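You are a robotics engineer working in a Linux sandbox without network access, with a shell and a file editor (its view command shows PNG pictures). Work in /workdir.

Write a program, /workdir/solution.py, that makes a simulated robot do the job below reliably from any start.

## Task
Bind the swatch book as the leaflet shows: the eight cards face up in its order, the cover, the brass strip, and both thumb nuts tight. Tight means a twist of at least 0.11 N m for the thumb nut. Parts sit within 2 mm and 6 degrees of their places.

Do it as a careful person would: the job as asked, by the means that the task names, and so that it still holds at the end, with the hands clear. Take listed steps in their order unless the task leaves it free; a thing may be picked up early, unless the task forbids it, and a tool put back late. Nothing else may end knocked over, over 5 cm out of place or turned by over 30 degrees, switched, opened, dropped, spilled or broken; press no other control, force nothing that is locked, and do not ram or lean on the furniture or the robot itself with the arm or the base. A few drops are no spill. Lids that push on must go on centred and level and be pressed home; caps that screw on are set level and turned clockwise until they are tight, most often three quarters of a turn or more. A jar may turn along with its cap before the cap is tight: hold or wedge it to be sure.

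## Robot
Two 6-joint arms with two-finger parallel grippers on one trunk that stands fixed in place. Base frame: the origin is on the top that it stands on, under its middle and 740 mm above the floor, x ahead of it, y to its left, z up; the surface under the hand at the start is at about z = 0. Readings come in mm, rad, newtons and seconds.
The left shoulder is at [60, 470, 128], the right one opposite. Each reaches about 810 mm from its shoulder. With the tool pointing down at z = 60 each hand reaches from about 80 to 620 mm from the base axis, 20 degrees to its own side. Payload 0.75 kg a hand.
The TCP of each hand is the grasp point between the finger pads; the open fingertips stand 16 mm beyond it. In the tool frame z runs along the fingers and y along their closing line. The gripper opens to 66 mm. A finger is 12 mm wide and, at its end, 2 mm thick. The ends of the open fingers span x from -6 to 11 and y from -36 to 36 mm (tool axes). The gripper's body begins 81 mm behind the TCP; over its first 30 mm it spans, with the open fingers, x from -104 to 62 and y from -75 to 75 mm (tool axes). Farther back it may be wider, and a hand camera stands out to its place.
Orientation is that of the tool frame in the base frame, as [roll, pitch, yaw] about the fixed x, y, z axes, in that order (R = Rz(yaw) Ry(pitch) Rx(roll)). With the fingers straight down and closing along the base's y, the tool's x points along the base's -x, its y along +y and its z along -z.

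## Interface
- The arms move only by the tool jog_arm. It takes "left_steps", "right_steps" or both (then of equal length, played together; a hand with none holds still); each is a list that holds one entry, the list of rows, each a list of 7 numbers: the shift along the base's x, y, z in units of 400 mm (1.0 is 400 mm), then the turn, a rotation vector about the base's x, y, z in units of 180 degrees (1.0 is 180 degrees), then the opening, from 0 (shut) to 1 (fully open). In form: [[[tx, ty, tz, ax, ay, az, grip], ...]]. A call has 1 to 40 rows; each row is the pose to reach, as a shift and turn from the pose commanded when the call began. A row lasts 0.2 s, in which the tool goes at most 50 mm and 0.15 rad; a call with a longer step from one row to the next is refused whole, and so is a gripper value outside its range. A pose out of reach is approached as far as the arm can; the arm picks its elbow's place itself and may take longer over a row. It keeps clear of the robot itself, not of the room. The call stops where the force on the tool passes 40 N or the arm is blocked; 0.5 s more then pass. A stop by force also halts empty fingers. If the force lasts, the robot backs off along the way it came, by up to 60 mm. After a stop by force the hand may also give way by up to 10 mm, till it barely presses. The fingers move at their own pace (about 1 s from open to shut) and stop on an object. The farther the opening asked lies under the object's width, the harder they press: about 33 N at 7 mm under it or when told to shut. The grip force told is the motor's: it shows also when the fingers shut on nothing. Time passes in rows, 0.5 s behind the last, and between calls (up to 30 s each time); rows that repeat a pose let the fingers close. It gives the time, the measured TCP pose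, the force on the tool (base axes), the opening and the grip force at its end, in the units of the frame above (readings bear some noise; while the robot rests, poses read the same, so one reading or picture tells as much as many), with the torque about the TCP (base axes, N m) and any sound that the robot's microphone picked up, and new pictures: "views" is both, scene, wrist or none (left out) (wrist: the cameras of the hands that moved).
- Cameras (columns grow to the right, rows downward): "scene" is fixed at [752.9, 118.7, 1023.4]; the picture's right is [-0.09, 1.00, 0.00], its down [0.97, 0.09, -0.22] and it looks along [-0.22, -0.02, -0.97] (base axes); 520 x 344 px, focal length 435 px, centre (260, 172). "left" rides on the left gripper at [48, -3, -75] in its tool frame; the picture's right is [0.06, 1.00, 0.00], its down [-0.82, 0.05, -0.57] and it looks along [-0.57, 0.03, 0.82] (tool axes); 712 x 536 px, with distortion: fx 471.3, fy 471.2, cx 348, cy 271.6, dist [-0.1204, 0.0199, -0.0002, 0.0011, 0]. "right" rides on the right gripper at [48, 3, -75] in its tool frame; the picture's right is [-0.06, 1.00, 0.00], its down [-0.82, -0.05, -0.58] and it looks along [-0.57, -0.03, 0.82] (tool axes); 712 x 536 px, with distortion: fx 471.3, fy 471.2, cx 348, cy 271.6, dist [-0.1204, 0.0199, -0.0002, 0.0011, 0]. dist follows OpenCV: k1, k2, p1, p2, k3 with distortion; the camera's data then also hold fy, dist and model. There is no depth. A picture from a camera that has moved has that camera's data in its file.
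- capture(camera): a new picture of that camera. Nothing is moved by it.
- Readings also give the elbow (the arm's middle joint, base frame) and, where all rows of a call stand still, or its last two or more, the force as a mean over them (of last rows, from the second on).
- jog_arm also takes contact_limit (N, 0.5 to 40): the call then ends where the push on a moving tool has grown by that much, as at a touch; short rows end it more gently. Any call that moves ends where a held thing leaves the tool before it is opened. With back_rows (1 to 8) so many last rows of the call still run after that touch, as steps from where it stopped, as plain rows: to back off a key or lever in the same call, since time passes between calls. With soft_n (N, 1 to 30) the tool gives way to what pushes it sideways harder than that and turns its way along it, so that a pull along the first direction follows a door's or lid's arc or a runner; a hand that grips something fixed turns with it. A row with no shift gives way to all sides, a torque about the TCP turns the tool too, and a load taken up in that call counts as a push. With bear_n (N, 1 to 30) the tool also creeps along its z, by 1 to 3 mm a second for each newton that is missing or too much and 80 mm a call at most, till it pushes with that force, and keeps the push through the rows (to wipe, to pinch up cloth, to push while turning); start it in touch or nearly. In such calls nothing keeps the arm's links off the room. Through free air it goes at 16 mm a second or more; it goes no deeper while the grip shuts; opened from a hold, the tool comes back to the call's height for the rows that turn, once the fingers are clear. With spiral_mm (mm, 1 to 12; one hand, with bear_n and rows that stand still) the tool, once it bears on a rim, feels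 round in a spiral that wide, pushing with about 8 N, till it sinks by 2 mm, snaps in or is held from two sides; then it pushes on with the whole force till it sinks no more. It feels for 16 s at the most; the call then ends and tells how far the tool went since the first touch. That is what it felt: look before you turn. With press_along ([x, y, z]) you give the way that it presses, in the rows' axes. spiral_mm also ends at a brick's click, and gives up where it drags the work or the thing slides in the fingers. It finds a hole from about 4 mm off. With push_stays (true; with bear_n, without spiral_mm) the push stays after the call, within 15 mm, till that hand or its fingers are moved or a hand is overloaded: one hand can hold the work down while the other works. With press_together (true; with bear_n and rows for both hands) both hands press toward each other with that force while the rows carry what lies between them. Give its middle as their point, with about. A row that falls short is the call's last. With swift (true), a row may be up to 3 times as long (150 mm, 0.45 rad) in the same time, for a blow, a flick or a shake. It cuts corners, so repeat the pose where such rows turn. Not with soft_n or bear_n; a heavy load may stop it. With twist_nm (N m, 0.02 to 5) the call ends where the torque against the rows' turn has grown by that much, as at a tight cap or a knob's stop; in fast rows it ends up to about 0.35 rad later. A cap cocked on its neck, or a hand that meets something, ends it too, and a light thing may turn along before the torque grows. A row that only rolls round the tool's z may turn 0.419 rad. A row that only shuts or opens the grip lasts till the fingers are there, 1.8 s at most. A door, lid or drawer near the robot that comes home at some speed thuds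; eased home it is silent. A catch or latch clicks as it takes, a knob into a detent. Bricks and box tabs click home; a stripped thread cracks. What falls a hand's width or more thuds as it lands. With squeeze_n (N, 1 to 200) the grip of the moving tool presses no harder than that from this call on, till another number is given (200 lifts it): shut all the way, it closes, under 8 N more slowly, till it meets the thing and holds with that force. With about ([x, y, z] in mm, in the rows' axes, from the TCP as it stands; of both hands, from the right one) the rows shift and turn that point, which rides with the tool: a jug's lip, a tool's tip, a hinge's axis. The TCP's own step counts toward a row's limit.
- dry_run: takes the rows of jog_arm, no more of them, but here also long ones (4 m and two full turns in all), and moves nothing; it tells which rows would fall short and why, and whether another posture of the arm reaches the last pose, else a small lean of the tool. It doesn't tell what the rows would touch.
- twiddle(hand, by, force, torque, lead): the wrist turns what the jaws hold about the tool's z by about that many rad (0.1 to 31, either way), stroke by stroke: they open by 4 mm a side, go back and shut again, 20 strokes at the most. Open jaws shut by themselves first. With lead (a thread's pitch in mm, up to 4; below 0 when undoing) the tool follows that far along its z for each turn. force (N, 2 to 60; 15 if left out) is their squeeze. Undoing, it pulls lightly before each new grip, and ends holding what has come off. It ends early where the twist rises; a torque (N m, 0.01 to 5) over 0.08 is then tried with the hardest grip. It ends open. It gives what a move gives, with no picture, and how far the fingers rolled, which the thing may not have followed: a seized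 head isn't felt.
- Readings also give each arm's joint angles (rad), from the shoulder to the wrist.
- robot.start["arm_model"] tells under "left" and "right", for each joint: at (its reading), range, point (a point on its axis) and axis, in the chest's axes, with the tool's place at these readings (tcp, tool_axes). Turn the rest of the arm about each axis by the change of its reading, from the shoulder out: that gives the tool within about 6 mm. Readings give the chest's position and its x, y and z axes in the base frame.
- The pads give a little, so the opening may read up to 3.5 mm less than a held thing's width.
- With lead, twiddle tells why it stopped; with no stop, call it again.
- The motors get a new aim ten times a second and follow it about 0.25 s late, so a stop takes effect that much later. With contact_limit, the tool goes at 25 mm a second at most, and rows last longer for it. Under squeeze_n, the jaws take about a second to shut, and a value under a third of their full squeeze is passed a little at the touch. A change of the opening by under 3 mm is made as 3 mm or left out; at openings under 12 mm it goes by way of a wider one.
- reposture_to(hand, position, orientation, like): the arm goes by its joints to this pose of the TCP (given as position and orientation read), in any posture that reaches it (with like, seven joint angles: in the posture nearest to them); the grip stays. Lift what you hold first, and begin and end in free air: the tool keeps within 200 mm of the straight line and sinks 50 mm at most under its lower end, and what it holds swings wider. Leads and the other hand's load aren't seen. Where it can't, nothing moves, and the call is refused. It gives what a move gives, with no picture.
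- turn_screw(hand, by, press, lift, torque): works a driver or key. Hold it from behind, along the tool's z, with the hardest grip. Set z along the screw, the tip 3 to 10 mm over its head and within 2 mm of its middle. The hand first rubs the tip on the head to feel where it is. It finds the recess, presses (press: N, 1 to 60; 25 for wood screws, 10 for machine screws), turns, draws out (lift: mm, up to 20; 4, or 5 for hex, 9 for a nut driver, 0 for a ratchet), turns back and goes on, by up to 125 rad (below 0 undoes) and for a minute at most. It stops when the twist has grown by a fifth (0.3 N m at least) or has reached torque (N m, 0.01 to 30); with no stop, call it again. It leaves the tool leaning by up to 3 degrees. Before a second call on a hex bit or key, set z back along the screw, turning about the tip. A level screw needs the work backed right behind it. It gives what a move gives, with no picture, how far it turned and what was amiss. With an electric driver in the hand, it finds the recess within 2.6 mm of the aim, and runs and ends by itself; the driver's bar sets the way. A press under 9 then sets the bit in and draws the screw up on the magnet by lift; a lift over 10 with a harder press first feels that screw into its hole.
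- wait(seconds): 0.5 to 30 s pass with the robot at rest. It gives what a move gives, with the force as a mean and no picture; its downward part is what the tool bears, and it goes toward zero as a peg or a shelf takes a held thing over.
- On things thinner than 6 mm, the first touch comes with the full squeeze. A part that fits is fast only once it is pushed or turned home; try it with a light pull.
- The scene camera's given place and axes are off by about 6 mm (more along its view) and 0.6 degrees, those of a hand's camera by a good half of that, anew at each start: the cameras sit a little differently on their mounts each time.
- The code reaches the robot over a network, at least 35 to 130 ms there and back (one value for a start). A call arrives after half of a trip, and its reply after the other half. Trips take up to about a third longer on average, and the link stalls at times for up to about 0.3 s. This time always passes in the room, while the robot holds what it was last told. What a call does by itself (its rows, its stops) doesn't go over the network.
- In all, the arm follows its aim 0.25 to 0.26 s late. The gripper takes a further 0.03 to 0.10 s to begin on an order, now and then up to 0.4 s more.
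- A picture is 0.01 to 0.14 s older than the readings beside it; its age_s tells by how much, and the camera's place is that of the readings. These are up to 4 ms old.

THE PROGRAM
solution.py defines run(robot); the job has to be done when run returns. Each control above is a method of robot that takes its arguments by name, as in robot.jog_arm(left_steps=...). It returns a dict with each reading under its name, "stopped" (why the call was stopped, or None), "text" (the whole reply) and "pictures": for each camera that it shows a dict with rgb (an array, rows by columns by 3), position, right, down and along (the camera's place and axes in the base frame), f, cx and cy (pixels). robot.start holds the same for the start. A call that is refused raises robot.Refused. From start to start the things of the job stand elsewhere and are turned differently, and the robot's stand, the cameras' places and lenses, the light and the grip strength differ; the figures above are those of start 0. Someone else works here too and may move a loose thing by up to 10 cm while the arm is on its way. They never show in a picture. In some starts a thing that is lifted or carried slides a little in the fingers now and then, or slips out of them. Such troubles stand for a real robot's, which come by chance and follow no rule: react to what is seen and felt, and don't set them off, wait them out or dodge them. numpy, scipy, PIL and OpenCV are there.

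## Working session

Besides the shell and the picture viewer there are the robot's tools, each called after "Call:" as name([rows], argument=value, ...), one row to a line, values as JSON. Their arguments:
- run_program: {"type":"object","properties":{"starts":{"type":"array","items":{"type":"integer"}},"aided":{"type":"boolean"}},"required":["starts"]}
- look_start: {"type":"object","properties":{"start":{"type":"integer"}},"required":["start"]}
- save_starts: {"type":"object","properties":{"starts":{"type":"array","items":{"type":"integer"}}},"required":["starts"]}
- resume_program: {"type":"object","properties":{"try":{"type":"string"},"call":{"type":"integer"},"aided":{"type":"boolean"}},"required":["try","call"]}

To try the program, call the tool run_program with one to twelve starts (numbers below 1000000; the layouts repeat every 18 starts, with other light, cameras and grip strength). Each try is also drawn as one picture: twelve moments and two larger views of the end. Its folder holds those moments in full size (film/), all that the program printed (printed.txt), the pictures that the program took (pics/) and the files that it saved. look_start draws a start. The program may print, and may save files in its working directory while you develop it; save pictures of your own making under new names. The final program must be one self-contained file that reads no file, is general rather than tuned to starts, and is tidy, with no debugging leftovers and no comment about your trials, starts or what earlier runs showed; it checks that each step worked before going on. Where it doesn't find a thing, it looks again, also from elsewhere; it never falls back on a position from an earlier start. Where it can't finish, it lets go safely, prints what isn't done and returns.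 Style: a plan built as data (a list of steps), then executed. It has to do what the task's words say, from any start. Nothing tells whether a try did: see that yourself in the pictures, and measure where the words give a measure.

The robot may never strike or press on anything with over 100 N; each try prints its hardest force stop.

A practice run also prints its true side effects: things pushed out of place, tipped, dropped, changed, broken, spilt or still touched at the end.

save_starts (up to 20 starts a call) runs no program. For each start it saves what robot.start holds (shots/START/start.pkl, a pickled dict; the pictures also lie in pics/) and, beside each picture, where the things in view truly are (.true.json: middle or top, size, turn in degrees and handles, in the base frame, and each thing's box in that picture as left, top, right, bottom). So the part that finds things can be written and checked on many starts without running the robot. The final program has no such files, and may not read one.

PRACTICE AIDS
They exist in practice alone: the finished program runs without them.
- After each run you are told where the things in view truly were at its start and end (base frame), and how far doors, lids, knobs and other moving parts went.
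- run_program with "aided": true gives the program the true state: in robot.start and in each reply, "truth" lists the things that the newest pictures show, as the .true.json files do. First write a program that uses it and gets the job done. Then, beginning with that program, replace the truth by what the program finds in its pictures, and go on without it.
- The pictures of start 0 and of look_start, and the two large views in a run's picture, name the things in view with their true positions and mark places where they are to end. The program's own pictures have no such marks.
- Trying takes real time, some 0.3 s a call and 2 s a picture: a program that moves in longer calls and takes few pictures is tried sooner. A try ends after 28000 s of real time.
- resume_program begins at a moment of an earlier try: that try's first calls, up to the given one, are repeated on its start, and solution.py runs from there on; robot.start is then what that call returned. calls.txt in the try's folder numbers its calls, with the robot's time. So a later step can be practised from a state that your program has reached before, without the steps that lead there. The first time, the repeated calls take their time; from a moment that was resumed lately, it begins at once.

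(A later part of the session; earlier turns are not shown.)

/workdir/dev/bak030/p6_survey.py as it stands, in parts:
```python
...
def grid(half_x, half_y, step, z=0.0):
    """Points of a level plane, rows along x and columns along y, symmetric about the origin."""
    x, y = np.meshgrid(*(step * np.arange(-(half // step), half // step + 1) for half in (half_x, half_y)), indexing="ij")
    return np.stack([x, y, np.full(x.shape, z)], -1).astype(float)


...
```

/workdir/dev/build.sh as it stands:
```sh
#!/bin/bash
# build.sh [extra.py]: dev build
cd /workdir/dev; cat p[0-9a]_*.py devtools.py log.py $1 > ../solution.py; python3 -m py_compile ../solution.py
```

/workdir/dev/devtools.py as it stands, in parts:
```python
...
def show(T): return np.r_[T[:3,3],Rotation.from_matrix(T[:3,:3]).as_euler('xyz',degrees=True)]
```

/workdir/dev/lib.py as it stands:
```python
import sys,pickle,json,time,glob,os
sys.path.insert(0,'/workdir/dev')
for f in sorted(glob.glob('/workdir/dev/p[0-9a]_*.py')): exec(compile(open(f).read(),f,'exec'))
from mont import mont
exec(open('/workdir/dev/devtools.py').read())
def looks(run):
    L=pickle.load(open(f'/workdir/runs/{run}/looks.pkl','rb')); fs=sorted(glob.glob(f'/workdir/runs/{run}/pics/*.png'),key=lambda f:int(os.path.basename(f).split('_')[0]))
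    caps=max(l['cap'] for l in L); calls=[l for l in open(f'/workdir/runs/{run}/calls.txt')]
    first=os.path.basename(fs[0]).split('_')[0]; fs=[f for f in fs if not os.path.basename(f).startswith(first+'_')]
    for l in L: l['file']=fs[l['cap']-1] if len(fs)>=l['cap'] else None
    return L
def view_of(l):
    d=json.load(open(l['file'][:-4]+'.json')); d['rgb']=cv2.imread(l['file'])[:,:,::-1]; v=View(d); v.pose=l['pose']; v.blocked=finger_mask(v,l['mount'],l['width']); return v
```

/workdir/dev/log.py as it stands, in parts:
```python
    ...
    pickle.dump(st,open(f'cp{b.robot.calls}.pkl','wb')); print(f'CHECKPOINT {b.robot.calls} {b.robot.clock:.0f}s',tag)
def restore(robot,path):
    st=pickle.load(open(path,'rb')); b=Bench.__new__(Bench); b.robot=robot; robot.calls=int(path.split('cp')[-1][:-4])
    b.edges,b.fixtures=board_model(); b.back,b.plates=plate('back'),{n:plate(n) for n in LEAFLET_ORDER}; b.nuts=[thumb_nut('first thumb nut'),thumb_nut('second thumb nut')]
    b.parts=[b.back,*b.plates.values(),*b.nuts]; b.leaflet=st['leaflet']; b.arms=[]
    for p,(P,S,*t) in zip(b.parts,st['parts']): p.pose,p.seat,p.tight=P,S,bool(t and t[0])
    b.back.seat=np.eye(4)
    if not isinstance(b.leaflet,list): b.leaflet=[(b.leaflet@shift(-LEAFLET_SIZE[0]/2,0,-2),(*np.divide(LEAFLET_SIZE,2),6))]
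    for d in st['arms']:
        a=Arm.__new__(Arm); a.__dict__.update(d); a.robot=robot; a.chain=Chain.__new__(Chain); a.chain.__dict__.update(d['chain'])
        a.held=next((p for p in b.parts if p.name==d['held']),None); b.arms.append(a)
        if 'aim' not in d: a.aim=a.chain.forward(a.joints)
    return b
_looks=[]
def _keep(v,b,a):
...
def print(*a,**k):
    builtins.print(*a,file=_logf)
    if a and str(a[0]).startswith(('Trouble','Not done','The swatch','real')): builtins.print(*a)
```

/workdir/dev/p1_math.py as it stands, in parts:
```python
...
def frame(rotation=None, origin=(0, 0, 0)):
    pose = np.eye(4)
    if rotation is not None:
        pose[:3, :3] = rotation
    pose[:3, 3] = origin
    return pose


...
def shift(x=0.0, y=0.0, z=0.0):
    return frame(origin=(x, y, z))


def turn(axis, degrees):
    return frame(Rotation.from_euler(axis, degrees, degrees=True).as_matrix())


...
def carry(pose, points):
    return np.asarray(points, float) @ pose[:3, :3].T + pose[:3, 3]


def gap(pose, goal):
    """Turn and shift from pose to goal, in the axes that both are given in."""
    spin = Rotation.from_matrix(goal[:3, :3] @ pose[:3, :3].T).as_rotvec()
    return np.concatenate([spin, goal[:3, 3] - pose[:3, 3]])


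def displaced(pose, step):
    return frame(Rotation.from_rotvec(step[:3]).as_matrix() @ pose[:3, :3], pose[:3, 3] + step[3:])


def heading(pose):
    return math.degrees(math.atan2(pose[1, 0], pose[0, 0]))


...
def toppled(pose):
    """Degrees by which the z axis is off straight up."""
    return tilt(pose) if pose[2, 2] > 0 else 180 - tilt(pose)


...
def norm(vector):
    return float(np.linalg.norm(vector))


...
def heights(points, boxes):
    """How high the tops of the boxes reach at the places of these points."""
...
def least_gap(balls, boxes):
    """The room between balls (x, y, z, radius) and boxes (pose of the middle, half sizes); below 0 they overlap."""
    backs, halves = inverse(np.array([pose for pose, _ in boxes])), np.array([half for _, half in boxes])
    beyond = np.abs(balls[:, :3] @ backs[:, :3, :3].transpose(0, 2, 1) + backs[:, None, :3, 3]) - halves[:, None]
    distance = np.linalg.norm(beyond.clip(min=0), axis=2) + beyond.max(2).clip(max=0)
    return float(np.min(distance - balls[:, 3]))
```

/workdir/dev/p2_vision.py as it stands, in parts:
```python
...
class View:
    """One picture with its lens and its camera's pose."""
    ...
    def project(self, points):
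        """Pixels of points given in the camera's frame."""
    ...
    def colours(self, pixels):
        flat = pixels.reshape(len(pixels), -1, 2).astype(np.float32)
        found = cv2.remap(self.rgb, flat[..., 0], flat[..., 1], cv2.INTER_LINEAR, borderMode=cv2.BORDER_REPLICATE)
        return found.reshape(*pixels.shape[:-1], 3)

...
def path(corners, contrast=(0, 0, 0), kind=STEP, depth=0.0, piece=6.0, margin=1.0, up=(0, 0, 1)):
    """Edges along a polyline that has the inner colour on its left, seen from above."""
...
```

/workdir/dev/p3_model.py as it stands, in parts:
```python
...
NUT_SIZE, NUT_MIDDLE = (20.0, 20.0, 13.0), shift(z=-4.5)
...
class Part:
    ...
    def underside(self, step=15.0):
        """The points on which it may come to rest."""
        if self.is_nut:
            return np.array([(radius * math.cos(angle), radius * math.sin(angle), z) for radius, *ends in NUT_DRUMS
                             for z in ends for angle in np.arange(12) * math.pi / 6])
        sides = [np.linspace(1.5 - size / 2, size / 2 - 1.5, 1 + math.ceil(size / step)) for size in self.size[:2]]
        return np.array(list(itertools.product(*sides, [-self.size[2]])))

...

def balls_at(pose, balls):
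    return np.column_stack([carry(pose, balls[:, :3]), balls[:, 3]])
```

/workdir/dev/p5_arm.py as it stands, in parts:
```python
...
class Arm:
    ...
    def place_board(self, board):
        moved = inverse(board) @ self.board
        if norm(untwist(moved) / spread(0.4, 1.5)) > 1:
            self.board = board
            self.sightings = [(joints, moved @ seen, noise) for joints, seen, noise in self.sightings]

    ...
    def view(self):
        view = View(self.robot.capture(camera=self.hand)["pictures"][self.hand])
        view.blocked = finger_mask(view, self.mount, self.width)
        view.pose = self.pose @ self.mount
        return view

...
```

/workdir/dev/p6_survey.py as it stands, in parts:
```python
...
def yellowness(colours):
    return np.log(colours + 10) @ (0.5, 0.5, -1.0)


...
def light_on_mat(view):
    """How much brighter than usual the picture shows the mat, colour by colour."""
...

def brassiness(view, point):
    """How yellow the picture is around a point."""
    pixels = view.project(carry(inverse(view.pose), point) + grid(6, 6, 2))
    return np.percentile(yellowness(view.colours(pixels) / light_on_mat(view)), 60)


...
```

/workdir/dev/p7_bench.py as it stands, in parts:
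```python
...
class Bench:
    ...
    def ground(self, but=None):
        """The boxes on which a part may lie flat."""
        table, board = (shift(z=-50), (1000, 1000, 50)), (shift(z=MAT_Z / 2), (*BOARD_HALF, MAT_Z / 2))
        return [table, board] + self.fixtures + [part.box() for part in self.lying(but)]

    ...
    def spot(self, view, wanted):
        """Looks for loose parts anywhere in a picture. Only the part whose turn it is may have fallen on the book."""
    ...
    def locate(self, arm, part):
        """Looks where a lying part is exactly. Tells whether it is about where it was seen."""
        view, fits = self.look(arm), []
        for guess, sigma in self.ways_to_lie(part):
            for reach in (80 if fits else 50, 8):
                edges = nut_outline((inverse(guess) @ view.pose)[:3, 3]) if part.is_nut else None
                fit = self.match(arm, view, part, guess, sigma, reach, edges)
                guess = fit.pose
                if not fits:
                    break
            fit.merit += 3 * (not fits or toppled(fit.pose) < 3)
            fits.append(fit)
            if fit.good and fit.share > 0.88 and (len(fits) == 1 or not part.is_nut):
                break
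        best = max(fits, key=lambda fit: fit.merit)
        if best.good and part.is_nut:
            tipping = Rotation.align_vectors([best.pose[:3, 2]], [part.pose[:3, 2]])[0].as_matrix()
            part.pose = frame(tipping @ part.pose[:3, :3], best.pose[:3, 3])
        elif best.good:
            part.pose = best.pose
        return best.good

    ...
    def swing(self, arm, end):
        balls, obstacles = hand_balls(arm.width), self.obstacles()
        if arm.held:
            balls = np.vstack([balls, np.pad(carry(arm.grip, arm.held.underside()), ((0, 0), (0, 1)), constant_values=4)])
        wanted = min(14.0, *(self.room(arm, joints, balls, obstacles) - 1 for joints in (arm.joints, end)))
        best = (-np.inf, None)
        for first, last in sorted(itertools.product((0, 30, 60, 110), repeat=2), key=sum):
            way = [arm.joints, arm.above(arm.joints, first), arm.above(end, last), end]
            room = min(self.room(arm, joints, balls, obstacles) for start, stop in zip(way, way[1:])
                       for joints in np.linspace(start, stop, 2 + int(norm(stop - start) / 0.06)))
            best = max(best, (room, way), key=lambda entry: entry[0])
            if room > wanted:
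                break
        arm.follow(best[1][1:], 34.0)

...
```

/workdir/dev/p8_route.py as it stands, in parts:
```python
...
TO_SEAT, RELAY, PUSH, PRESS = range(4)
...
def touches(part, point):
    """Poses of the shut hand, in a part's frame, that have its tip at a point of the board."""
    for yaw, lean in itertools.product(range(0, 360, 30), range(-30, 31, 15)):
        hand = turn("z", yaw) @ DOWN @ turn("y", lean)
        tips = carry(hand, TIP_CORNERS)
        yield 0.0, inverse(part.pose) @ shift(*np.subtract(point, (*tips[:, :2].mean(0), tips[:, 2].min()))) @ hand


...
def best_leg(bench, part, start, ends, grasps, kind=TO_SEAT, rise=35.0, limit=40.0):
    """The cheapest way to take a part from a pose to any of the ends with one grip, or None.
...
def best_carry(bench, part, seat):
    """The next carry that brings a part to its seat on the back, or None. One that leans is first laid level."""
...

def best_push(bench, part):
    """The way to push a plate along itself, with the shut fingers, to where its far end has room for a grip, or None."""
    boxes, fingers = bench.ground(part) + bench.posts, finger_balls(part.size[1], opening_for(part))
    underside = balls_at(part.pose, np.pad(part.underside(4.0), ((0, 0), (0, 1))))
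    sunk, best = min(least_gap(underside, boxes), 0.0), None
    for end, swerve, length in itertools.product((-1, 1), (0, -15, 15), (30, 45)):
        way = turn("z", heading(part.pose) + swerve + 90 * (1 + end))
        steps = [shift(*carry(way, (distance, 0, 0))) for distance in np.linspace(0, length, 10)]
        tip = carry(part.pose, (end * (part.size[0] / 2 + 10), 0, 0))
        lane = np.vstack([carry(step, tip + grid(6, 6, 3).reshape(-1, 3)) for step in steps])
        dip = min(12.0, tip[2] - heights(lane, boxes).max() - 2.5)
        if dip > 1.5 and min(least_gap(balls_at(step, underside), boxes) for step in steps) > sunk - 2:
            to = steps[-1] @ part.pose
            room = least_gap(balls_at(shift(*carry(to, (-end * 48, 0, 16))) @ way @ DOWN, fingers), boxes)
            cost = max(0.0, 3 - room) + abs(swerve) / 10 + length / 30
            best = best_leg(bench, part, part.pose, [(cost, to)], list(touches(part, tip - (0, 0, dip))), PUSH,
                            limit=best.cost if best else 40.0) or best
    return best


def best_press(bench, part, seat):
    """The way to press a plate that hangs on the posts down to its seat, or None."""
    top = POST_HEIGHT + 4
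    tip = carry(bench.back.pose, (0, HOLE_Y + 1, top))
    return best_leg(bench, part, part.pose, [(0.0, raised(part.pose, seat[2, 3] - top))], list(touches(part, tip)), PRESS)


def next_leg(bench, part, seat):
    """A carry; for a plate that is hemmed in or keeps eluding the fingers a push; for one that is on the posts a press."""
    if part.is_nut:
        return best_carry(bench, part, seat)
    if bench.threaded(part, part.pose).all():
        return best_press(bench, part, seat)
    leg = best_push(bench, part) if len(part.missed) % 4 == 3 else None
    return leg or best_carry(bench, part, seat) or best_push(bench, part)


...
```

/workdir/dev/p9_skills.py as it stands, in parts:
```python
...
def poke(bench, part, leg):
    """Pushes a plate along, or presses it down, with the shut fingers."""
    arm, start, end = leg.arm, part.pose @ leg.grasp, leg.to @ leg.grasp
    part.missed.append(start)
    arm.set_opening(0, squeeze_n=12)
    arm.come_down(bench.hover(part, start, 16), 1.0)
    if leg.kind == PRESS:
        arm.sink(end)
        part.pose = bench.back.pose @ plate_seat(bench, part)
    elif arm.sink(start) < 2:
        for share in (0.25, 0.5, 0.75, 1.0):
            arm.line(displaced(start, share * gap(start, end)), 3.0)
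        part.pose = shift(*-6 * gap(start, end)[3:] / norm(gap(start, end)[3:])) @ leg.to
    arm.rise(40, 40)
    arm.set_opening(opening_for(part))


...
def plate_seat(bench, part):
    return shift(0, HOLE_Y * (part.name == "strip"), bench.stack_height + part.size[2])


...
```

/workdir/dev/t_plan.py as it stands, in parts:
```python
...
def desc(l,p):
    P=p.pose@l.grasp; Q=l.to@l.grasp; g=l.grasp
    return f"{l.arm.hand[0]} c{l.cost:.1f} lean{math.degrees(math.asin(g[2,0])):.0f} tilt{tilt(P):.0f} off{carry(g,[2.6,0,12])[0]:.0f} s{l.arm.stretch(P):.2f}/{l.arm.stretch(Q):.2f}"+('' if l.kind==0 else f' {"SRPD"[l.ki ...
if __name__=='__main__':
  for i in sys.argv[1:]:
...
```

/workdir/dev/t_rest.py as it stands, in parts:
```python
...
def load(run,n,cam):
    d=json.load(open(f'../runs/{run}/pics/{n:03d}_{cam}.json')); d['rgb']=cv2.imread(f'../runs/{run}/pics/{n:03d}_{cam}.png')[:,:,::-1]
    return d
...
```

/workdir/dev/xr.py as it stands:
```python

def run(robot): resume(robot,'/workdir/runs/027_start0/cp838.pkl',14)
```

```bash
cd /workdir/dev; python3 - <<'EOF'
def sub(f,a,b,n=1):
    s=open(f).read(); assert s.count(a)==1,(f,a,s.count(a)); open(f,'w').write(s.replace(a,b))
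sub('p6_survey.py','''def brassiness(view, point):
    """How yellow the picture is around a point."""
    pixels = view.project(carry(inverse(view.pose), point) + grid(6, 6, 2))
    return np.percentile(yellowness(view.colours(pixels) / light_on_mat(view)), 60)
''','''def shows_brass(view, point):
    pixels = view.project(carry(inverse(view.pose), point) + grid(6, 6, 2))
    return np.percentile(yellowness(view.colours(pixels) / light_on_mat(view)), 60) > 0.62
''')
sub('p7_bench.py','''            fit.merit += 3 * (not fits or toppled(fit.pose) < 3)
''','''            fit.merit += 3 * (not fits or toppled(fit.pose) < 3)
            if part.is_nut:
                afloat = least_gap(as_balls(carry(fit.pose, part.underside())), self.ground(part) + self.posts)
                fit.merit -= max(0.0, abs(afloat) - 3)
                if not shows_brass(view, (fit.pose @ NUT_MIDDLE)[:3, 3]):
                    fit.share, fit.merit = 0.0, -math.inf
''')
sub('p7_bench.py','np.pad(carry(arm.grip, arm.held.underside()), ((0, 0), (0, 1)), constant_values=4)','as_balls(carry(arm.grip, arm.held.underside()), 4)')
sub('p8_route.py','balls_at(part.pose, np.pad(part.underside(4.0), ((0, 0), (0, 1))))','as_balls(carry(part.pose, part.underside(4.0)))')
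sub('p3_model.py','''def balls_at(pose, balls):''','''def as_balls(points, radius=0.0):
    return np.column_stack([points, np.full(len(points), radius)])


def balls_at(pose, balls):''')
EOF
cat t_sv.py; ls ../shots | tr '\n' ' '; ls ../runs/032_start23/pics | grep scene | tr '\n' ' '; ls ../runs/032_start23/*.pkl ../runs/032_start14/*.pkl ../runs/032_start12/*.pkl | xargs -n1 basename | tr '\n' ' '
```

```text
from lib import *
class R: pass
for i in range(18):
    r=R(); r.start=pickle.load(open(f'../shots/{i}/start.pkl','rb')); b=Bench(r); v=View(r.start['pictures']['scene']); b.place_board(v); b.spot(v,b.parts)
    T=json.load(open(f'../shots/{i}/pics/000_scene.true.json'))['things']; c=[t for t in T if 'board' in t['name']][0]['centre']
    bad=[(k,None if p.pose is None else show(p.pose).round().tolist()) for k,p in b.plates.items() if p.pose is None or not alike(p.pose,layout()[k],4,6)]
    nuts=[np.subtract(t['centre'],(*c[:2],0)) for t in T if 'nut' in t['name']]
    print(i,bad,[None if n.pose is None else min((n.pose[:3,3]-(0,0,6.5)-t for t in nuts),key=norm).round().tolist() for n in b.nuts])
0 1 10 11 12 13 14 15 16 17 2 3 4 5 6 7 8 9 000_scene.json 000_scene.png 013_scene.json 013_scene.png 1083_scene.json 1083_scene.png 1155_scene.json 1155_scene.png 1256_scene.json 1256_scene.png 1276_scene.json 1276_scene.png 1389_scene.json 1389_scene.png 1407_scene.json 1407_scene.png 1502_scene.json 1502_scene.png 151_scene.json 151_scene.png 1552_scene.json 1552_scene.png 1581_scene.json 1581_scene.png 1690_scene.json 1690_scene.png 1729_scene.json 1729_scene.png 1756_scene.json 1756_scene.png 1850_scene.json 1850_scene.png 1870_scene.json 1870_scene.png 474_scene.json 474_scene.png 642_scene.json 642_scene.png 673_scene.json 673_scene.png 722_scene.json 722_scene.png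 768_scene.json 768_scene.png 824_scene.json 824_scene.png 954_scene.json 954_scene.png cp0.pkl cp1056.pkl cp1090.pkl cp1124.pkl cp1159.pkl cp1194.pkl cp1232.pkl cp146.pkl cp192.pkl cp217.pkl cp25.pkl cp264.pkl cp323.pkl cp351.pkl cp442.pkl cp45.pkl cp490.pkl cp515.pkl cp529.pkl cp557.pkl cp654.pkl cp683.pkl cp909.pkl looks.pkl cp0.pkl cp1016.pkl cp1064.pkl cp1086.pkl cp1137.pkl cp1169.pkl cp1199.pkl cp121.pkl cp1234.pkl cp1261.pkl cp1289.pkl cp1317.pkl cp1348.pkl cp1375.pkl cp172.pkl cp232.pkl cp25.pkl cp284.pkl cp314.pkl cp372.pkl cp397.pkl cp444.pkl cp45.pkl cp464.pkl cp520.pkl cp584.pkl cp662.pkl cp692.pkl cp819.pkl cp944.pkl cp97.pkl cp993.pkl looks.pkl cp0.pkl cp1009.pkl cp1060.pkl cp1079.pkl cp114.pkl cp1156.pkl cp1179.pkl cp1319.pkl cp1424.pkl cp1474.pkl cp1610.pkl cp1651.pkl cp168.pkl cp1769.pkl cp1873.pkl cp238.pkl cp24.pkl cp286.pkl cp340.pkl cp396.pkl cp417.pkl cp472.pkl cp549.pkl cp577.pkl cp608.pkl cp656.pkl cp702.pkl cp756.pkl cp87.pkl cp883.pkl looks.pkl 
```

```bash
cd /workdir/dev; python3 t_sv.py 2>&1 | cut -c1-150; cat > t_rec.py <<'EOF'
exec(open('/workdir/dev/t_plan.py').read().split("if __name__")[0])
class RR: pass
def rb(path): return restore(RR(),'/workdir/runs/'+path+'.pkl')
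src=open('/workdir/dev/log.py').read(); exec(src[src.index('def restore'):src.index('_looks=[]')])
def scene(f):
    d=json.load(open('/workdir/runs/'+f+'.json')); d['rgb']=cv2.imread('/workdir/runs/'+f+'.png')[:,:,::-1]; return View(d)
def plan(b,p,seat):
    t=time.time(); l=next_leg(b,p,seat); print('  ',p.name,show(p.pose),'->',l and desc(l,p),l and l.kind==2 and (l.to-p.pose)[:3,3],'%.1fs'%(time.time()-t)); return l
EOF
python3 - <<'EOF'
exec(open('/workdir/dev/t_rec.py').read())
b=rb('032_start23/cp1319'); v=scene('032_start23/pics/1256_scene'); b.place_board(v)
for n in b.nuts: print(n.seat is not None); n.pose=n.pose if n.seat is not None else None
b.spot(v,b.parts); print([n.pose is not None and show(n.pose) for n in b.nuts])
for run in ('032_start12','032_start14','032_start21','032_start23'):
    print(run); seen=[]
    for line in open(f'/workdir/runs/{run}/log.txt'):
        if 'LOCATE cover True' in line:
            x=np.array(line.split('[')[1].split(']')[0].split(),float)
            if not any(np.abs(x-s).max()<8 for s in seen): seen.append(x)
    b=rb({'032_start12':'032_start12/cp683','032_start14':'032_start14/cp692','032_start21':'032_start21/cp701' if os.path.exists('/workdir/runs/032_start21/cp701.pkl') else '','032_start23':'032_start23/cp577'}[run])
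    for a in b.arms: a.held=None
    p=b.plates['cover']
    for x in seen:
        p.pose=frame(Rotation.from_euler('xyz',x[3:],degrees=True).as_matrix(),x[:3])
        l=plan(b,p,plate_seat(b,p))
        if l and l.kind==2:
            d=(l.to-p.pose)[:3,3]; p.pose=shift(*-6*d/norm(d))@l.to; plan(b,p,plate_seat(b,p))
EOF
```

```text
0 [] [[-1.0, 2.0, -0.0], [-4.0, 0.0, -0.0]]
1 [] [[-0.0, -2.0, -0.0], [0.0, -4.0, -2.0]]
2 [] [[-0.0, 0.0, -0.0], [-2.0, 0.0, -0.0]]
3 [] [[0.0, 0.0, -0.0], [0.0, 0.0, -0.0]]
4 [] [[-1.0, -0.0, -0.0], [-0.0, 0.0, -0.0]]
5 [] [[0.0, 0.0, -0.0], [-1.0, 0.0, -0.0]]
6 [] [[3.0, 0.0, -0.0], None]
7 [] [[-1.0, 1.0, -0.0], [4.0, 0.0, -0.0]]
8 [] [[-2.0, 0.0, -0.0], [-1.0, 0.0, -0.0]]
9 [] [[-0.0, 0.0, -0.0], [2.0, 0.0, -0.0]]
10 [] [[-1.0, 0.0, -0.0], [0.0, 0.0, -0.0]]
11 [] [[-2.0, -0.0, -0.0], [-4.0, 0.0, -0.0]]
12 [] [[-1.0, -0.0, -0.0], [4.0, -1.0, -2.0]]
13 [] [[-1.0, 2.0, -0.0], [-0.0, 0.0, -0.0]]
14 [] [[0.0, 0.0, -0.0], [-2.0, -1.0, -0.0]]
15 [] [[0.0, 0.0, -0.0], [5.0, -6.0, -10.0]]
16 [] [[0.0, -0.0, -0.0], [-1.0, -1.0, -0.0]]
17 [] [[0.0, 1.0, -0.0], [-1.0, -1.0, -0.0]]
False
False
[array([  45. , -123. ,   22.4,    0. ,    0. ,    0. ]), array([-72.74,  -4.22,  53.2 ,   0.  ,   0.  ,   0.  ])]
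032_start12
   cover [-32.43 -10.28  28.83  39.25   0.14  90.49] -> l c1.0 lean-18 tilt0 off75 s0.80/0.84 P via[-32. -40.] t39 ht0 [  0.26 -30.     0.  ] 1.1s
   cover [-32.22 -34.28  28.83  39.25   0.14  90.49] -> l c30.0 lean13 tilt18 off-53 s0.93/0.61 R via[-80. 275.] t0 ht33 False 0.8s
   cover [-23.58 -10.49  24.94  28.51   0.05  90.13] -> l c1.0 lean-24 tilt0 off75 s0.81/0.85 P via[-24. -40.] t29 ht0 [  0.07 -30.     0.  ] 1.3s
   cover [-23.53 -34.49  24.94  28.51   0.05  90.13] -> l c29.3 lean13 tilt15 off-53 s0.90/0.61 R via[-80. 275.] t0 ht33 False 0.9s
   cover [-20.83 -36.27  16.56   8.96   0.24  90.11] -> l c17.0 lean-15 tilt18 off-41 s0.95/0.82 False 0.7s
   cover [-20.79 -12.99  16.83   9.05  -0.22  89.99] -> l c1.0 lean-8 tilt0 off75 s0.82/0.85 P via[-21. -43.] t9 ht0 [ -0.01 -30.     0.  ] 1.4s
   cover [-20.79 -36.99  16.83   9.05  -0.22  89.99] -> l c16.9 lean10 tilt13 off-41 s0.97/0.83 False 0.8s
032_start14
   cover [ -6.4   -6.18  18.51 -11.38  -0.54  88.21] -> l c2.0 lean10 tilt0 off75 s0.85/0.88 P via[ -7. -36.] t11 ht0 [ -0.94 -29.99   0.  ] 1.7s
   cover [ -7.15 -30.17  18.51 -11.38  -0.54  88.21] -> r c28.2 lean15 tilt19 off-55 s0.92/0.88 R via[ -80. -275.] t0 ht15 False 1.2s
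   cover [  1.66  -3.78  19.74 -15.21  -0.17  90.08] -> l c15.7 lean-0 tilt0 off42 s0.88/0.75 R via[ 80. 275.] t0 ht15 False 0.8s
032_start21
   cover [-73.37   0.69  50.73  23.06   0.54  87.42] -> l c11.3 lean-0 tilt8 off-0 s0.93/0.87 R via[ 80. 275.] t0 ht15 False 0.5s
   cover [-78.86 239.12  17.42  11.44  -0.09   1.47] -> l c14.4 lean-0 tilt11 off-0 s0.65/0.84 R via[ 80. 275.] t0 ht0 False 0.9s
   cover [-76.42  -0.97  43.48   6.73  -0.33  90.18] -> l c0.0 lean-4 tilt0 off2 s0.89/0.88 D via[-76.  -1.] t7 ht0 False 0.0s
032_start23
   cover [ -9.18  -4.09  18.07 -11.12   0.32  90.05] -> l c1.6 lean10 tilt0 off75 s0.89/0.94 P via[ -9. -49.] t11 ht0 [  0.04 -45.     0.  ] 1.6s
   cover [ -9.15 -43.09  18.07 -11.12   0.32  90.05] -> r c11.8 lean-5 tilt12 off-42 s0.91/0.94 False 0.7s
   cover [ -3.32   4.49  19.05 -11.34   0.3   90.52] -> l c1.6 lean10 tilt0 off75 s0.88/0.93 P via[ -3. -41.] t11 ht0 [  0.41 -45.     0.  ] 1.6s
   cover [ -2.97 -34.51  19.05 -11.34   0.3   90.52] -> r c18.3 lean-0 tilt11 off-54 s0.92/0.75 R via[ -80. -275.] t0 ht0 False 1.0s
```

```bash
cd /workdir/dev; python3 - <<'EOF'
def sub(f,a,b,n=1):
    s=open(f).read(); assert s.count(a)==1,(f,a,s.count(a)); open(f,'w').write(s.replace(a,b))
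def between(f,a,b,new):
    s=open(f).read(); i=s.index(a); j=s.index(b,i) if b else len(s); open(f,'w').write(s[:i]+new+s[j:])
between('p8_route.py','def best_push','def best_press','''def best_push(bench, part, seat):
    """The way to push a plate along itself, with the shut fingers, to where there is room for a grip, or None."""
    boxes, start, best = bench.ground(part) + bench.posts, part.pose, None
    underside = as_balls(carry(start, part.underside(4.0)))
    sunk = min(least_gap(underside, boxes), 0.0)
    for end, swerve, length in itertools.product((-1, 1), (0, -15, 15), (30, 50)):
        way = turn("z", heading(start) + swerve + 90 * (1 + end))
        steps = [shift(*carry(way, (distance, 0, 0))) for distance in np.linspace(0, length, 10)]
        tip = carry(start, (end * (part.size[0] / 2 + 10), 0, 0))
        lane = np.vstack([carry(step, tip + grid(6, 6, 3).reshape(-1, 3)) for step in steps])
        dip = min(12.0, tip[2] - heights(lane, boxes).max() - 2.5)
        if dip > 1.5 and min(least_gap(balls_at(step, underside), boxes) for step in steps) > sunk - 2:
            part.pose = steps[-2] @ start
            onward, part.pose = best_carry(bench, part, seat), start
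            cost = (onward.cost if onward else 70.0) + abs(swerve) / 5 + length / 30
            best = best_leg(bench, part, start, [(cost, steps[-1] @ start)], list(touches(part, tip - (0, 0, dip))), PUSH,
                            limit=best.cost if best else 100.0) or best
    return best


''')
sub('p8_route.py','''    leg = best_push(bench, part) if len(part.missed) % 4 == 3 else None
    return leg or best_carry(bench, part, seat) or best_push(bench, part)''','''    leg = best_push(bench, part, seat) if len(part.missed) % 4 == 3 else None
    return leg or best_carry(bench, part, seat) or best_push(bench, part, seat)''')
sub('p9_skills.py','''        part.pose = shift(*-6 * gap(start, end)[3:] / norm(gap(start, end)[3:])) @ leg.to
''','''        part.pose = displaced(part.pose, 0.85 * gap(start, end))
''')
EOF
python3 - <<'EOF'
exec(open('/workdir/dev/t_rec.py').read())
for cp,x in (('032_start12/cp683',[-32.43,-10.28,28.83,39.25,0.14,90.49]),('032_start14/cp692',[ -6.4,-6.18,18.51,-11.38,-0.54,88.21])):
    b=rb(cp)
    for a in b.arms: a.held=None
    p=b.plates['cover']; p.pose=frame(Rotation.from_euler('xyz',x[3:],degrees=True).as_matrix(),x[:3])
    l=plan(b,p,plate_seat(b,p)); p.pose=displaced(p.pose,.85*gap(p.pose,l.to)); plan(b,p,plate_seat(b,p))
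EOF
./build.sh
```

```text
   cover [-32.43 -10.28  28.83  39.25   0.14  90.49] -> l c26.2 lean11 tilt15 off-74 s0.90/0.84 P via[-33.  40.] t39 ht15 [-0.43 50.    0.  ] 9.0s
   cover [-32.79  32.22  28.83  39.25   0.14  90.49] -> l c25.4 lean-0 tilt9 off54 s0.81/0.78 R via[ 80. 275.] t0 ht30 False 0.9s
   cover [ -6.4   -6.18  18.51 -11.38  -0.54  88.21] -> l c21.2 lean10 tilt0 off75 s0.84/0.89 P via[ -8. -56.] t11 ht0 [ -1.56 -49.98   0.  ] 13.4s
   cover [ -7.73 -48.66  18.51 -11.38  -0.54  88.21] -> r c18.5 lean20 tilt23 off-44 s0.89/0.94 False 1.0s
```

Call:
run_program(starts=[27,20,22], aided=true)

```text
start 27: the program ran to its end; ended at 1900 s after 1086 calls; force stops 0; side effects: none; picture: runs/033_start27/film.png
truly, at the start (base frame, mm): black swatch card middle [380.0, -88.0, 18.0], turned 0.0 degrees; purple swatch card middle [540.0, 375.0, 18.0], turned 180.0 degrees; blue swatch card middle [380.0, -175.0, 18.0], turned 180.0 degrees; green swatch card middle [540.0, 288.0, 18.0], turned 0.0 degrees; yellow swatch card middle [540.0, -175.0, 18.0], turned 180.0 degrees; orange swatch card middle [380.0, 375.0, 18.0], turned 180.0 degrees; red swatch card middle [380.0, 288.0, 18.0], turned 0.0 degrees; pink swatch card middle [540.0, -88.0, 18.0], turned 180.0 degrees; swatch book cover middle [495.0, 100.0, 19.0], turned 90.0 degrees; brass strip middle [568.0, 100.0, 19.0], turned 90.0 degrees; thumb nut middle [614.0, 172.0, 16.0], turned -96.0 degrees; thumb nut middle [366.0, 215.0, 16.0], turned 123.0 degrees; swatch book leaflet middle [181.0, 157.0, 133.0], turned 93.0 degrees; swatch book back middle [385.0, 100.0, 32.0], turned 90.0 degrees; swatch work board middle [460.0, 100.0, 9.0], turned 90.0 degrees
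truly, at the end (base frame, mm): black swatch card middle [386.0, 98.0, 18.0], turned 89.0 degrees; purple swatch card middle [386.0, 99.0, 21.0], turned 90.0 degrees; blue swatch card middle [386.0, 98.0, 23.0], turned 89.0 degrees; green swatch card middle [386.0, 99.0, 26.0], turned 90.0 degrees; yellow swatch card middle [387.0, 99.0, 28.0], turned 89.0 degrees; orange swatch card middle [386.0, 99.0, 31.0], turned 90.0 degrees; red swatch card middle [387.0, 100.0, 33.0], turned 90.0 degrees; pink swatch card middle [386.0, 99.0, 36.0], turned 90.0 degrees; swatch book cover middle [386.0, 99.0, 39.0], turned 90.0 degrees; brass strip middle [368.0, 99.0, 43.0], turned 90.0 degrees; thumb nut middle [368.0, 139.0, 51.0], turned 99.0 degrees; thumb nut middle [368.0, 59.0, 51.0], turned 2.0 degrees; swatch book leaflet middle [181.0, 157.0, 133.0], turned 93.0 degrees; swatch book back middle [386.0, 99.0, 32.0], turned 90.0 degrees; swatch work board middle [461.0, 100.0, 9.0], turned 90.0 degrees
Trouble with 'tighten thumb nut 1': the left hand does not come to rest over the nut
The swatch book is bound.
real 2771.740779399872 cpu 82.598312657

start 20: the program ran to its end; ended at 1769 s after 1046 calls; force stops 0; side effects: none; picture: runs/033_start20/film.png
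truly, at the start (base frame, mm): black swatch card middle [380.0, -138.0, 18.0], turned 0.0 degrees; purple swatch card middle [540.0, 325.0, 18.0], turned -180.0 degrees; blue swatch card middle [380.0, -225.0, 18.0], turned -180.0 degrees; green swatch card middle [540.0, 238.0, 18.0], turned 0.0 degrees; yellow swatch card middle [540.0, -225.0, 18.0], turned -180.0 degrees; orange swatch card middle [380.0, 325.0, 18.0], turned -180.0 degrees; red swatch card middle [380.0, 238.0, 18.0], turned 0.0 degrees; pink swatch card middle [540.0, -138.0, 18.0], turned -180.0 degrees; swatch book cover middle [495.0, 50.0, 19.0], turned 90.0 degrees; brass strip middle [568.0, 50.0, 19.0], turned 90.0 degrees; thumb nut middle [312.0, 105.0, 16.0], turned -103.0 degrees; thumb nut middle [369.0, 173.0, 16.0], turned 21.0 degrees; swatch book leaflet middle [171.0, 25.0, 133.0], turned 89.0 degrees; swatch book back middle [385.0, 50.0, 32.0], turned 90.0 degrees; swatch work board middle [460.0, 50.0, 9.0], turned 90.0 degrees
truly, at the end (base frame, mm): black swatch card middle [386.0, 48.0, 18.0], turned 89.0 degrees; purple swatch card middle [386.0, 49.0, 21.0], turned 89.0 degrees; blue swatch card middle [385.0, 49.0, 23.0], turned 89.0 degrees; green swatch card middle [386.0, 49.0, 26.0], turned 89.0 degrees; yellow swatch card middle [385.0, 48.0, 28.0], turned 89.0 degrees; orange swatch card middle [385.0, 49.0, 31.0], turned 90.0 degrees; red swatch card middle [385.0, 48.0, 33.0], turned 89.0 degrees; pink swatch card middle [386.0, 49.0, 36.0], turned 90.0 degrees; swatch book cover middle [386.0, 49.0, 39.0], turned 90.0 degrees; brass strip middle [368.0, 49.0, 43.0], turned 90.0 degrees; thumb nut middle [368.0, 90.0, 51.0], turned -105.0 degrees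; thumb nut middle [367.0, 10.0, 51.0], turned 2.0 degrees
The swatch book is bound.
real 2730.691351413727 cpu 67.138197714

start 22: the program ran to its end; ended at 1840 s after 1073 calls; force stops 0; side effects: none; picture: runs/033_start22/film.png
truly, at the start (base frame, mm): black swatch card middle [380.0, -88.0, 18.0], turned 0.0 degrees; purple swatch card middle [540.0, 375.0, 18.0], turned 180.0 degrees; blue swatch card middle [380.0, -175.0, 18.0], turned 180.0 degrees; green swatch card middle [540.0, 288.0, 18.0], turned 0.0 degrees; yellow swatch card middle [540.0, -175.0, 18.0], turned 180.0 degrees; orange swatch card middle [380.0, 375.0, 18.0], turned 180.0 degrees; red swatch card middle [380.0, 288.0, 18.0], turned 0.0 degrees; pink swatch card middle [540.0, -88.0, 18.0], turned 180.0 degrees; swatch book cover middle [495.0, 100.0, 19.0], turned 90.0 degrees; brass strip middle [568.0, 100.0, 19.0], turned 90.0 degrees; thumb nut middle [317.0, 165.0, 16.0], turned 87.0 degrees; thumb nut middle [603.0, 53.0, 16.0], turned -126.0 degrees; swatch book leaflet middle [179.0, 83.0, 133.0], turned 88.0 degrees; swatch book back middle [385.0, 100.0, 32.0], turned 90.0 degrees; swatch work board middle [460.0, 100.0, 9.0], turned 90.0 degrees
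truly, at the end (base frame, mm): black swatch card middle [385.0, 99.0, 18.0], turned 90.0 degrees; purple swatch card middle [387.0, 100.0, 21.0], turned 90.0 degrees; blue swatch card middle [386.0, 99.0, 23.0], turned 90.0 degrees; green swatch card middle [386.0, 100.0, 26.0], turned 90.0 degrees; yellow swatch card middle [386.0, 99.0, 28.0], turned 90.0 degrees; orange swatch card middle [386.0, 99.0, 31.0], turned 90.0 degrees; red swatch card middle [386.0, 99.0, 33.0], turned 90.0 degrees; pink swatch card middle [386.0, 100.0, 36.0], turned 90.0 degrees; swatch book cover middle [386.0, 99.0, 39.0], turned 90.0 degrees; brass strip middle [369.0, 99.0, 43.0], turned 90.0 degrees; thumb nut middle [368.0, 139.0, 51.0], turned 79.0 degrees; thumb nut middle [368.0, 59.0, 51.0], turned 82.0 degrees; swatch book back middle [386.0, 99.0, 32.0], turned 90.0 degrees; swatch work board middle [460.0, 100.0, 9.0], turned 90.0 degrees; swatch book leaflet middle [179.0, 83.0, 133.0], turned 88.0 degrees
Trouble with 'put the black on the posts': the right arm was stopped: stopped in row 16 (right hand): the held thing left the tool; the commanded pose is now the measured one
The swatch book is bound.
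real 2564.376957178116 cpu 72.317252995
```

```bash
cd /workdir/runs; for r in 033_start27 033_start20 033_start22; do echo == $r; sed -n '/CHECKPOINT.*tighten thumb nut 1/,$p' $r/log.txt | grep -v "^  o[0-9]" | grep -E "CHECK|measure|STOP|roll|Trouble|stroke 0.5|TEXT|stroke.*True" | cut -c1-170; done; sed -n '/CHECKPOINT.*tighten thumb nut 1/,$p' 033_start27/log.txt | grep -v "^  o[0-9]" | head -42 | cut -c1-120
```

```text
== 033_start27
CHECKPOINT 783 1318s tighten thumb nut 1 t1297
[790 1335s] measure beside 0.72 h 5.45 [-92.41 -40.02  62.64]
  STOP jog_arm stopped in row 23 (left hand): the torque grew by the amount asked; the commanded pose is now the measured one
[876 1507s] roll 3.00 True 18.5 [-92.56 -38.69  66.08]
[878 1510s] stroke 3.0 0.08 True h 0.64
[887 1525s] stroke 0.5 0.14 False h 0.58
  STOP jog_arm stopped in row 4 (left hand): the torque grew by the amount asked; the commanded pose is now the measured one
[891 1529s] roll 3.00 True 18.5 [-92.68 -40.81  65.54]
[893 1532s] stroke 3.0 0.08 True h 0.57
Trouble with 'tighten thumb nut 1': the left hand does not come to rest over the nut
CHECKPOINT 906 1552s before recover
[923 1593s] measure beside 1.03 h 0.68 [-92.19 -40.83  57.88]
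  STOP jog_arm stopped in row 4 (left hand): the torque grew by the amount asked; the commanded pose is now the measured one
[941 1619s] roll 3.00 True 18.5 [-92.83 -40.43  65.16]
[943 1621s] stroke 3.0 0.08 True h 0.65
[948 1631s] stroke 0.5 0.14 False h 0.59
  STOP jog_arm stopped in row 5 (left hand): the torque grew by the amount asked; the commanded pose is now the measured one
[956 1642s] roll 3.00 True 18.5 [-93.55 -41.25  66.95]
[958 1645s] stroke 3.0 0.08 True h 0.55
  STOP jog_arm stopped in row 8 (left hand): the torque grew by the amount asked; the commanded pose is now the measured one
[962 1651s] roll 0.50 True 18.5 [-93.85 -41.13  66.74]
[964 1654s] stroke 0.5 0.125 True h 0.52
[971 1670s] measure beside 0.41 h 0.64 [-92.72 -40.52  57.84]
CHECKPOINT 971 1670s tighten thumb nut 2 t2131
[978 1687s] measure beside 0.58 h 5.68 [-92.34  39.42  62.88]
  STOP jog_arm stopped in row 23 (left hand): the torque grew by the amount asked; the commanded pose is now the measured one
[1060 1850s] roll 3.00 True 18.6 [-92.06  38.95  66.93]
[1062 1853s] stroke 3.0 0.08 True h 0.85
  STOP jog_arm stopped in row 6 (left hand): the torque grew by the amount asked; the commanded pose is now the measured one
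[1070 1865s] roll 0.50 True 18.8 [-93.98  38.42  66.08]
[1072 1867s] stroke 0.5 0.14 True h 0.83
[1079 1883s] measure beside 1.01 h 0.33 [-92.07  39.05  57.53]
CHECKPOINT 1079 1883s take the hands clear t2763
== 033_start20
CHECKPOINT 772 1250s tighten thumb nut 1 t1254
[779 1267s] measure beside 0.77 h 5.51 [-92.98 -40.7   62.71]
  STOP jog_arm stopped in row 23 (left hand): the torque grew by the amount asked; the commanded pose is now the measured one
[893 1480s] roll 3.00 True 18.4 [-92.34 -39.13  65.05]
[895 1483s] stroke 3.0 0.08 True h 0.69
  STOP jog_arm stopped in row 6 (left hand): the torque grew by the amount asked; the commanded pose is now the measured one
[903 1495s] roll 0.50 True 18.7 [-92.27 -40.26  65.47]
[905 1498s] stroke 0.5 0.14 True h 0.67
[912 1514s] measure beside 1.54 h 0.68 [-92.21 -40.75  57.88]
CHECKPOINT 912 1514s tighten thumb nut 2 t1920
[919 1531s] measure beside 1.53 h 5.47 [-92.16  39.37  62.67]
  STOP jog_arm stopped in row 23 (left hand): the torque grew by the amount asked; the commanded pose is now the measured one
[1001 1692s] roll 3.00 True 18.7 [-91.75  39.3   65.04]
[1003 1696s] stroke 3.0 0.08 True h 0.65
[1010 1707s] stroke 0.5 0.14 False h 0.58
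  STOP jog_arm stopped in row 4 (left hand): the torque grew by the amount asked; the commanded pose is now the measured one
[1018 1717s] roll 3.00 True 19.0 [-91.43  40.09  65.07]
[1020 1719s] stroke 3.0 0.08 True h 0.58
  STOP jog_arm stopped in row 4 (left hand): the torque grew by the amount asked; the commanded pose is now the measured one
[1030 1733s] roll 0.50 True 18.7 [-92.49  40.09  65.61]
[1032 1736s] stroke 0.5 0.125 True h 0.57
[1039 1751s] measure beside 1.55 h 0.76 [-92.21  39.88  57.96]
CHECKPOINT 1039 1751s take the hands clear t2722
== 033_start22
CHECKPOINT 840 1398s tighten thumb nut 1 t1369
[847 1415s] measure beside 0.80 h 5.70 [-92.84 -40.67  62.9 ]
  STOP jog_arm stopped in row 21 (left hand): the torque grew by the amount asked; the commanded pose is now the measured one
[939 1579s] roll 3.00 True 18.9 [-92.65 -38.99  67.09]
[941 1582s] stroke 3.0 0.08 True h 0.89
  STOP jog_arm stopped in row 10 (left hand): the torque grew by the amount asked; the commanded pose is now the measured one
[949 1596s] roll 0.50 True 18.5 [-93.2  -40.35  65.46]
[951 1598s] stroke 0.5 0.14 True h 0.85
[958 1614s] measure beside 1.46 h 0.50 [-92.1  -40.84  57.7 ]
CHECKPOINT 958 1614s tighten thumb nut 2 t1870
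[965 1631s] measure beside 1.32 h 5.64 [-92.11  39.3   62.84]
  STOP jog_arm stopped in row 21 (left hand): the torque grew by the amount asked; the commanded pose is now the measured one
[1047 1787s] roll 3.00 True 18.9 [-92.38  40.86  66.32]
[1049 1790s] stroke 3.0 0.08 True h 0.83
  STOP jog_arm stopped in row 11 (left hand): the torque grew by the amount asked; the commanded pose is now the measured one
[1057 1805s] roll 0.50 True 18.9 [-90.72  39.58  66.26]
[1059 1808s] stroke 0.5 0.14 True h 0.78
[1066 1824s] measure beside 1.29 h 0.59 [-92.12  39.33  57.79]
CHECKPOINT 1066 1824s take the hands clear t2556
CHECKPOINT 783 1318s tighten thumb nut 1 t1297
[790 1335s] measure beside 0.72 h 5.45 [-92.41 -40.02  62.64]
[796 1344s] centre [ 0.17  0.04  0.9   1.42 -0.4 ]
[801 1351s] centre [-0.11 -0.04  0.36 -0.66  0.17]
[802 1353s] grip 18.6 24.4
[805 1361s] stroke 3.0 0.14 False h 5.06
[806 1361s] centre [-0.14 -0.18  0.89 -0.35  0.49]
[807 1363s] grip 18.9 23.7
[810 1370s] stroke 3.0 0.14 False h 4.68
[811 1370s] centre [-0.25 -0.23  0.01 -0.62  1.07]
[812 1372s] grip 18.8 23.7
[815 1380s] stroke 3.0 0.14 False h 4.30
[822 1391s] centre [-0.2  -0.08 -0.11 -0.42  1.44]
[823 1392s] grip 18.6 23.9
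[826 1400s] stroke 3.0 0.14 False h 3.92
[827 1400s] centre [-0.14 -0.18  1.14 -0.03  0.48]
[828 1402s] grip 18.9 24.1
[831 1410s] stroke 3.0 0.14 False h 3.54
[832 1410s] centre [-0.26 -0.17  0.01 -0.86  0.21]
[833 1412s] grip 18.9 24.5
[836 1421s] stroke 3.0 0.14 False h 3.16
[839 1425s] centre [-0.15 -0.1   0.52 -0.56 -0.29]
[840 1426s] grip 18.6 24.1
[843 1434s] stroke 3.0 0.14 False h 2.78
[844 1434s] centre [-0.07 -0.    0.61 -0.36 -0.37]
[845 1436s] grip 18.8 24.2
[848 1444s] stroke 3.0 0.14 False h 2.40
[849 1444s] centre [ 0.3   0.19 -0.38  0.81 -0.76]
[850 1446s] grip 18.9 24.1
[853 1454s] stroke 3.0 0.14 False h 2.02
[858 1460s] centre [-0.26 -0.22  0.65 -1.44 -0.76]
[859 1462s] grip 18.6 23.7
[862 1470s] stroke 3.0 0.14 False h 1.64
[863 1470s] centre [-0.03 -0.03  0.54 -0.21 -0.05]
[864 1472s] grip 18.8 24.3
[867 1480s] stroke 3.0 0.14 False h 1.26
[868 1480s] centre [-0.13 -0.08  0.05 -1.02 -0.13]
[869 1482s] grip 18.9 24.0
[872 1496s] stroke 3.0 0.08 False h 0.88
[873 1496s] centre [-0.23 -0.12  0.71 -0.82 -0.1 ]
[874 1498s] grip 18.6 24.6
  STOP jog_arm stopped in row 23 (left hand): the torque grew by the amount asked; the commanded pose is now the measure
```

View /workdir/runs/033_start27/film.png

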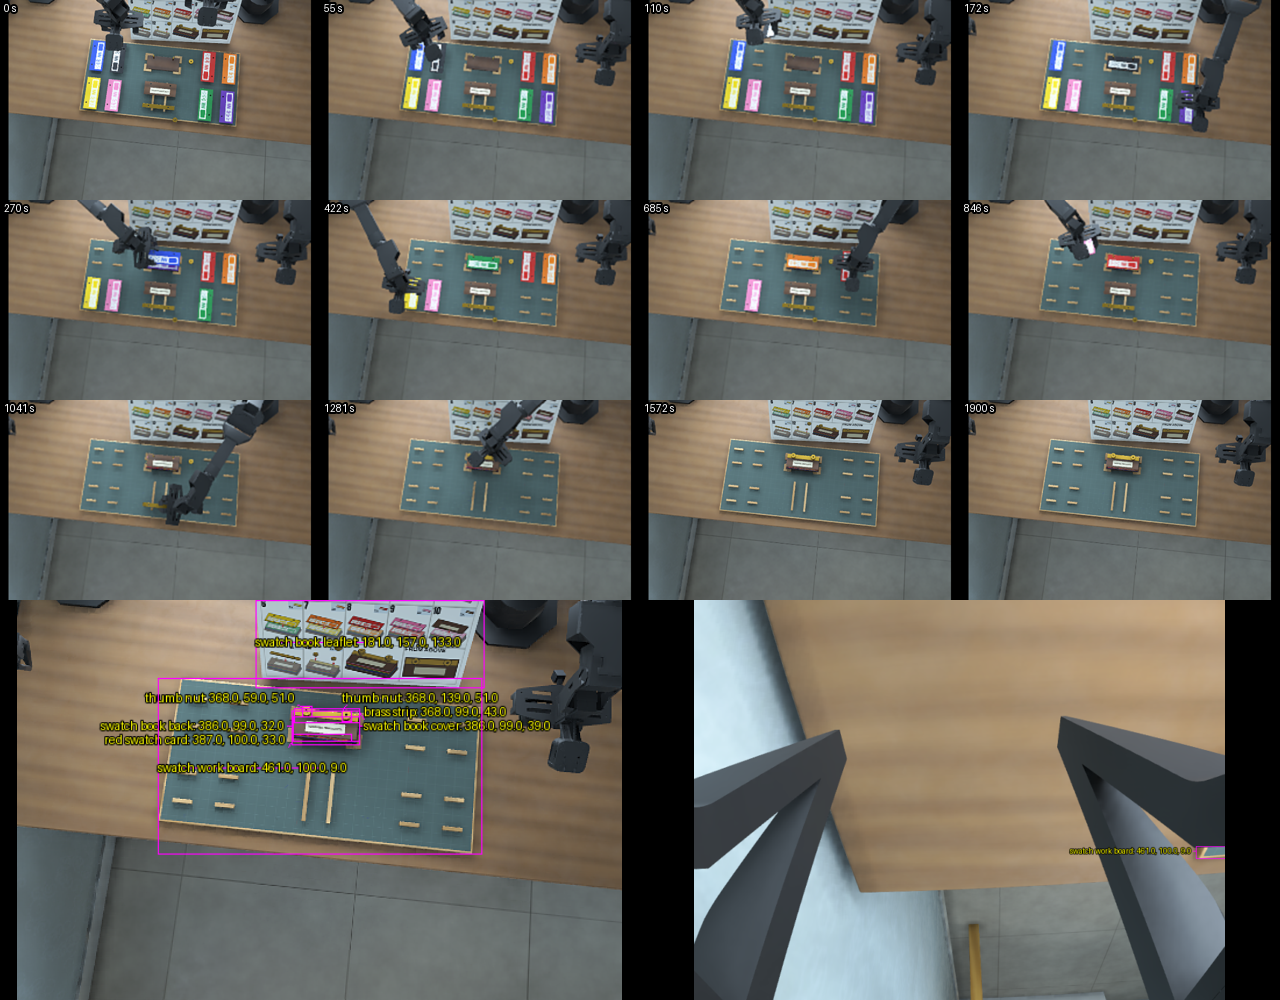

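```bash
cd /workdir/runs/033_start27; sed -n '/^\[878/,/before recover/p' log.txt | cut -c1-150; sed -n '886,908p' calls.txt | cut -c1-260
```

```text
[878 1510s] stroke 3.0 0.08 True h 0.64
  o137 register r24 178 0.79 d [-0.01 -0.01  0.13 -0.22  0.11 -0.17]
  o137 sight_nut r36 16 1.00 d [-0.   -0.   -0.   -0.1   0.21  0.  ]
[883 1517s] centre [ 0.13  0.05  1.17  1.11 -0.2 ]
[884 1519s] grip 18.9 24.3
[887 1525s] stroke 0.5 0.14 False h 0.58
  o138 register r24 156 0.76 d [ 0.04 -0.03  0.11 -0.18 -0.22 -0.11]
  o138 sight_nut r36 16 1.00 d [-0.   -0.   -0.   -1.45 -0.36  0.  ]
[888 1525s] centre [-0.11 -0.13  1.25  0.24 -0.57]
[889 1527s] grip 18.6 24.6
  STOP jog_arm stopped in row 4 (left hand): the torque grew by the amount asked; the commanded pose is now the measured one
[891 1529s] roll 3.00 True 18.5 [-92.68 -40.81  65.54]
[893 1532s] stroke 3.0 0.08 True h 0.57
  o139 register r24 154 0.75 d [ 0.01  0.01 -0.11 -0.34 -0.15 -0.04]
  o139 sight_nut r36 16 1.00 d [-0.   -0.   -0.    0.08 -0.05  0.  ]
Trouble with 'tighten thumb nut 1': the left hand does not come to rest over the nut
CHECKPOINT 906 1552s before recover
886 1523.8 s jog_arm
887 1525.0 s jog_arm
888 1525.0 s capture
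889 1526.8 s jog_arm
890 1528.1 s jog_arm
891 1528.9 s jog_arm
892 1530.7 s jog_arm
893 1531.9 s jog_arm
894 1532.0 s capture
895 1533.8 s jog_arm
896 1535.4 s jog_arm
897 1537.0 s jog_arm
898 1538.8 s jog_arm
899 1540.5 s jog_arm
900 1542.3 s jog_arm
901 1543.9 s jog_arm
902 1545.5 s jog_arm
903 1547.4 s jog_arm
904 1549.0 s jog_arm
905 1550.6 s jog_arm
906 1552.2 s jog_arm
907 1554.4 s jog_arm
908 1556.8 s jog_arm
```

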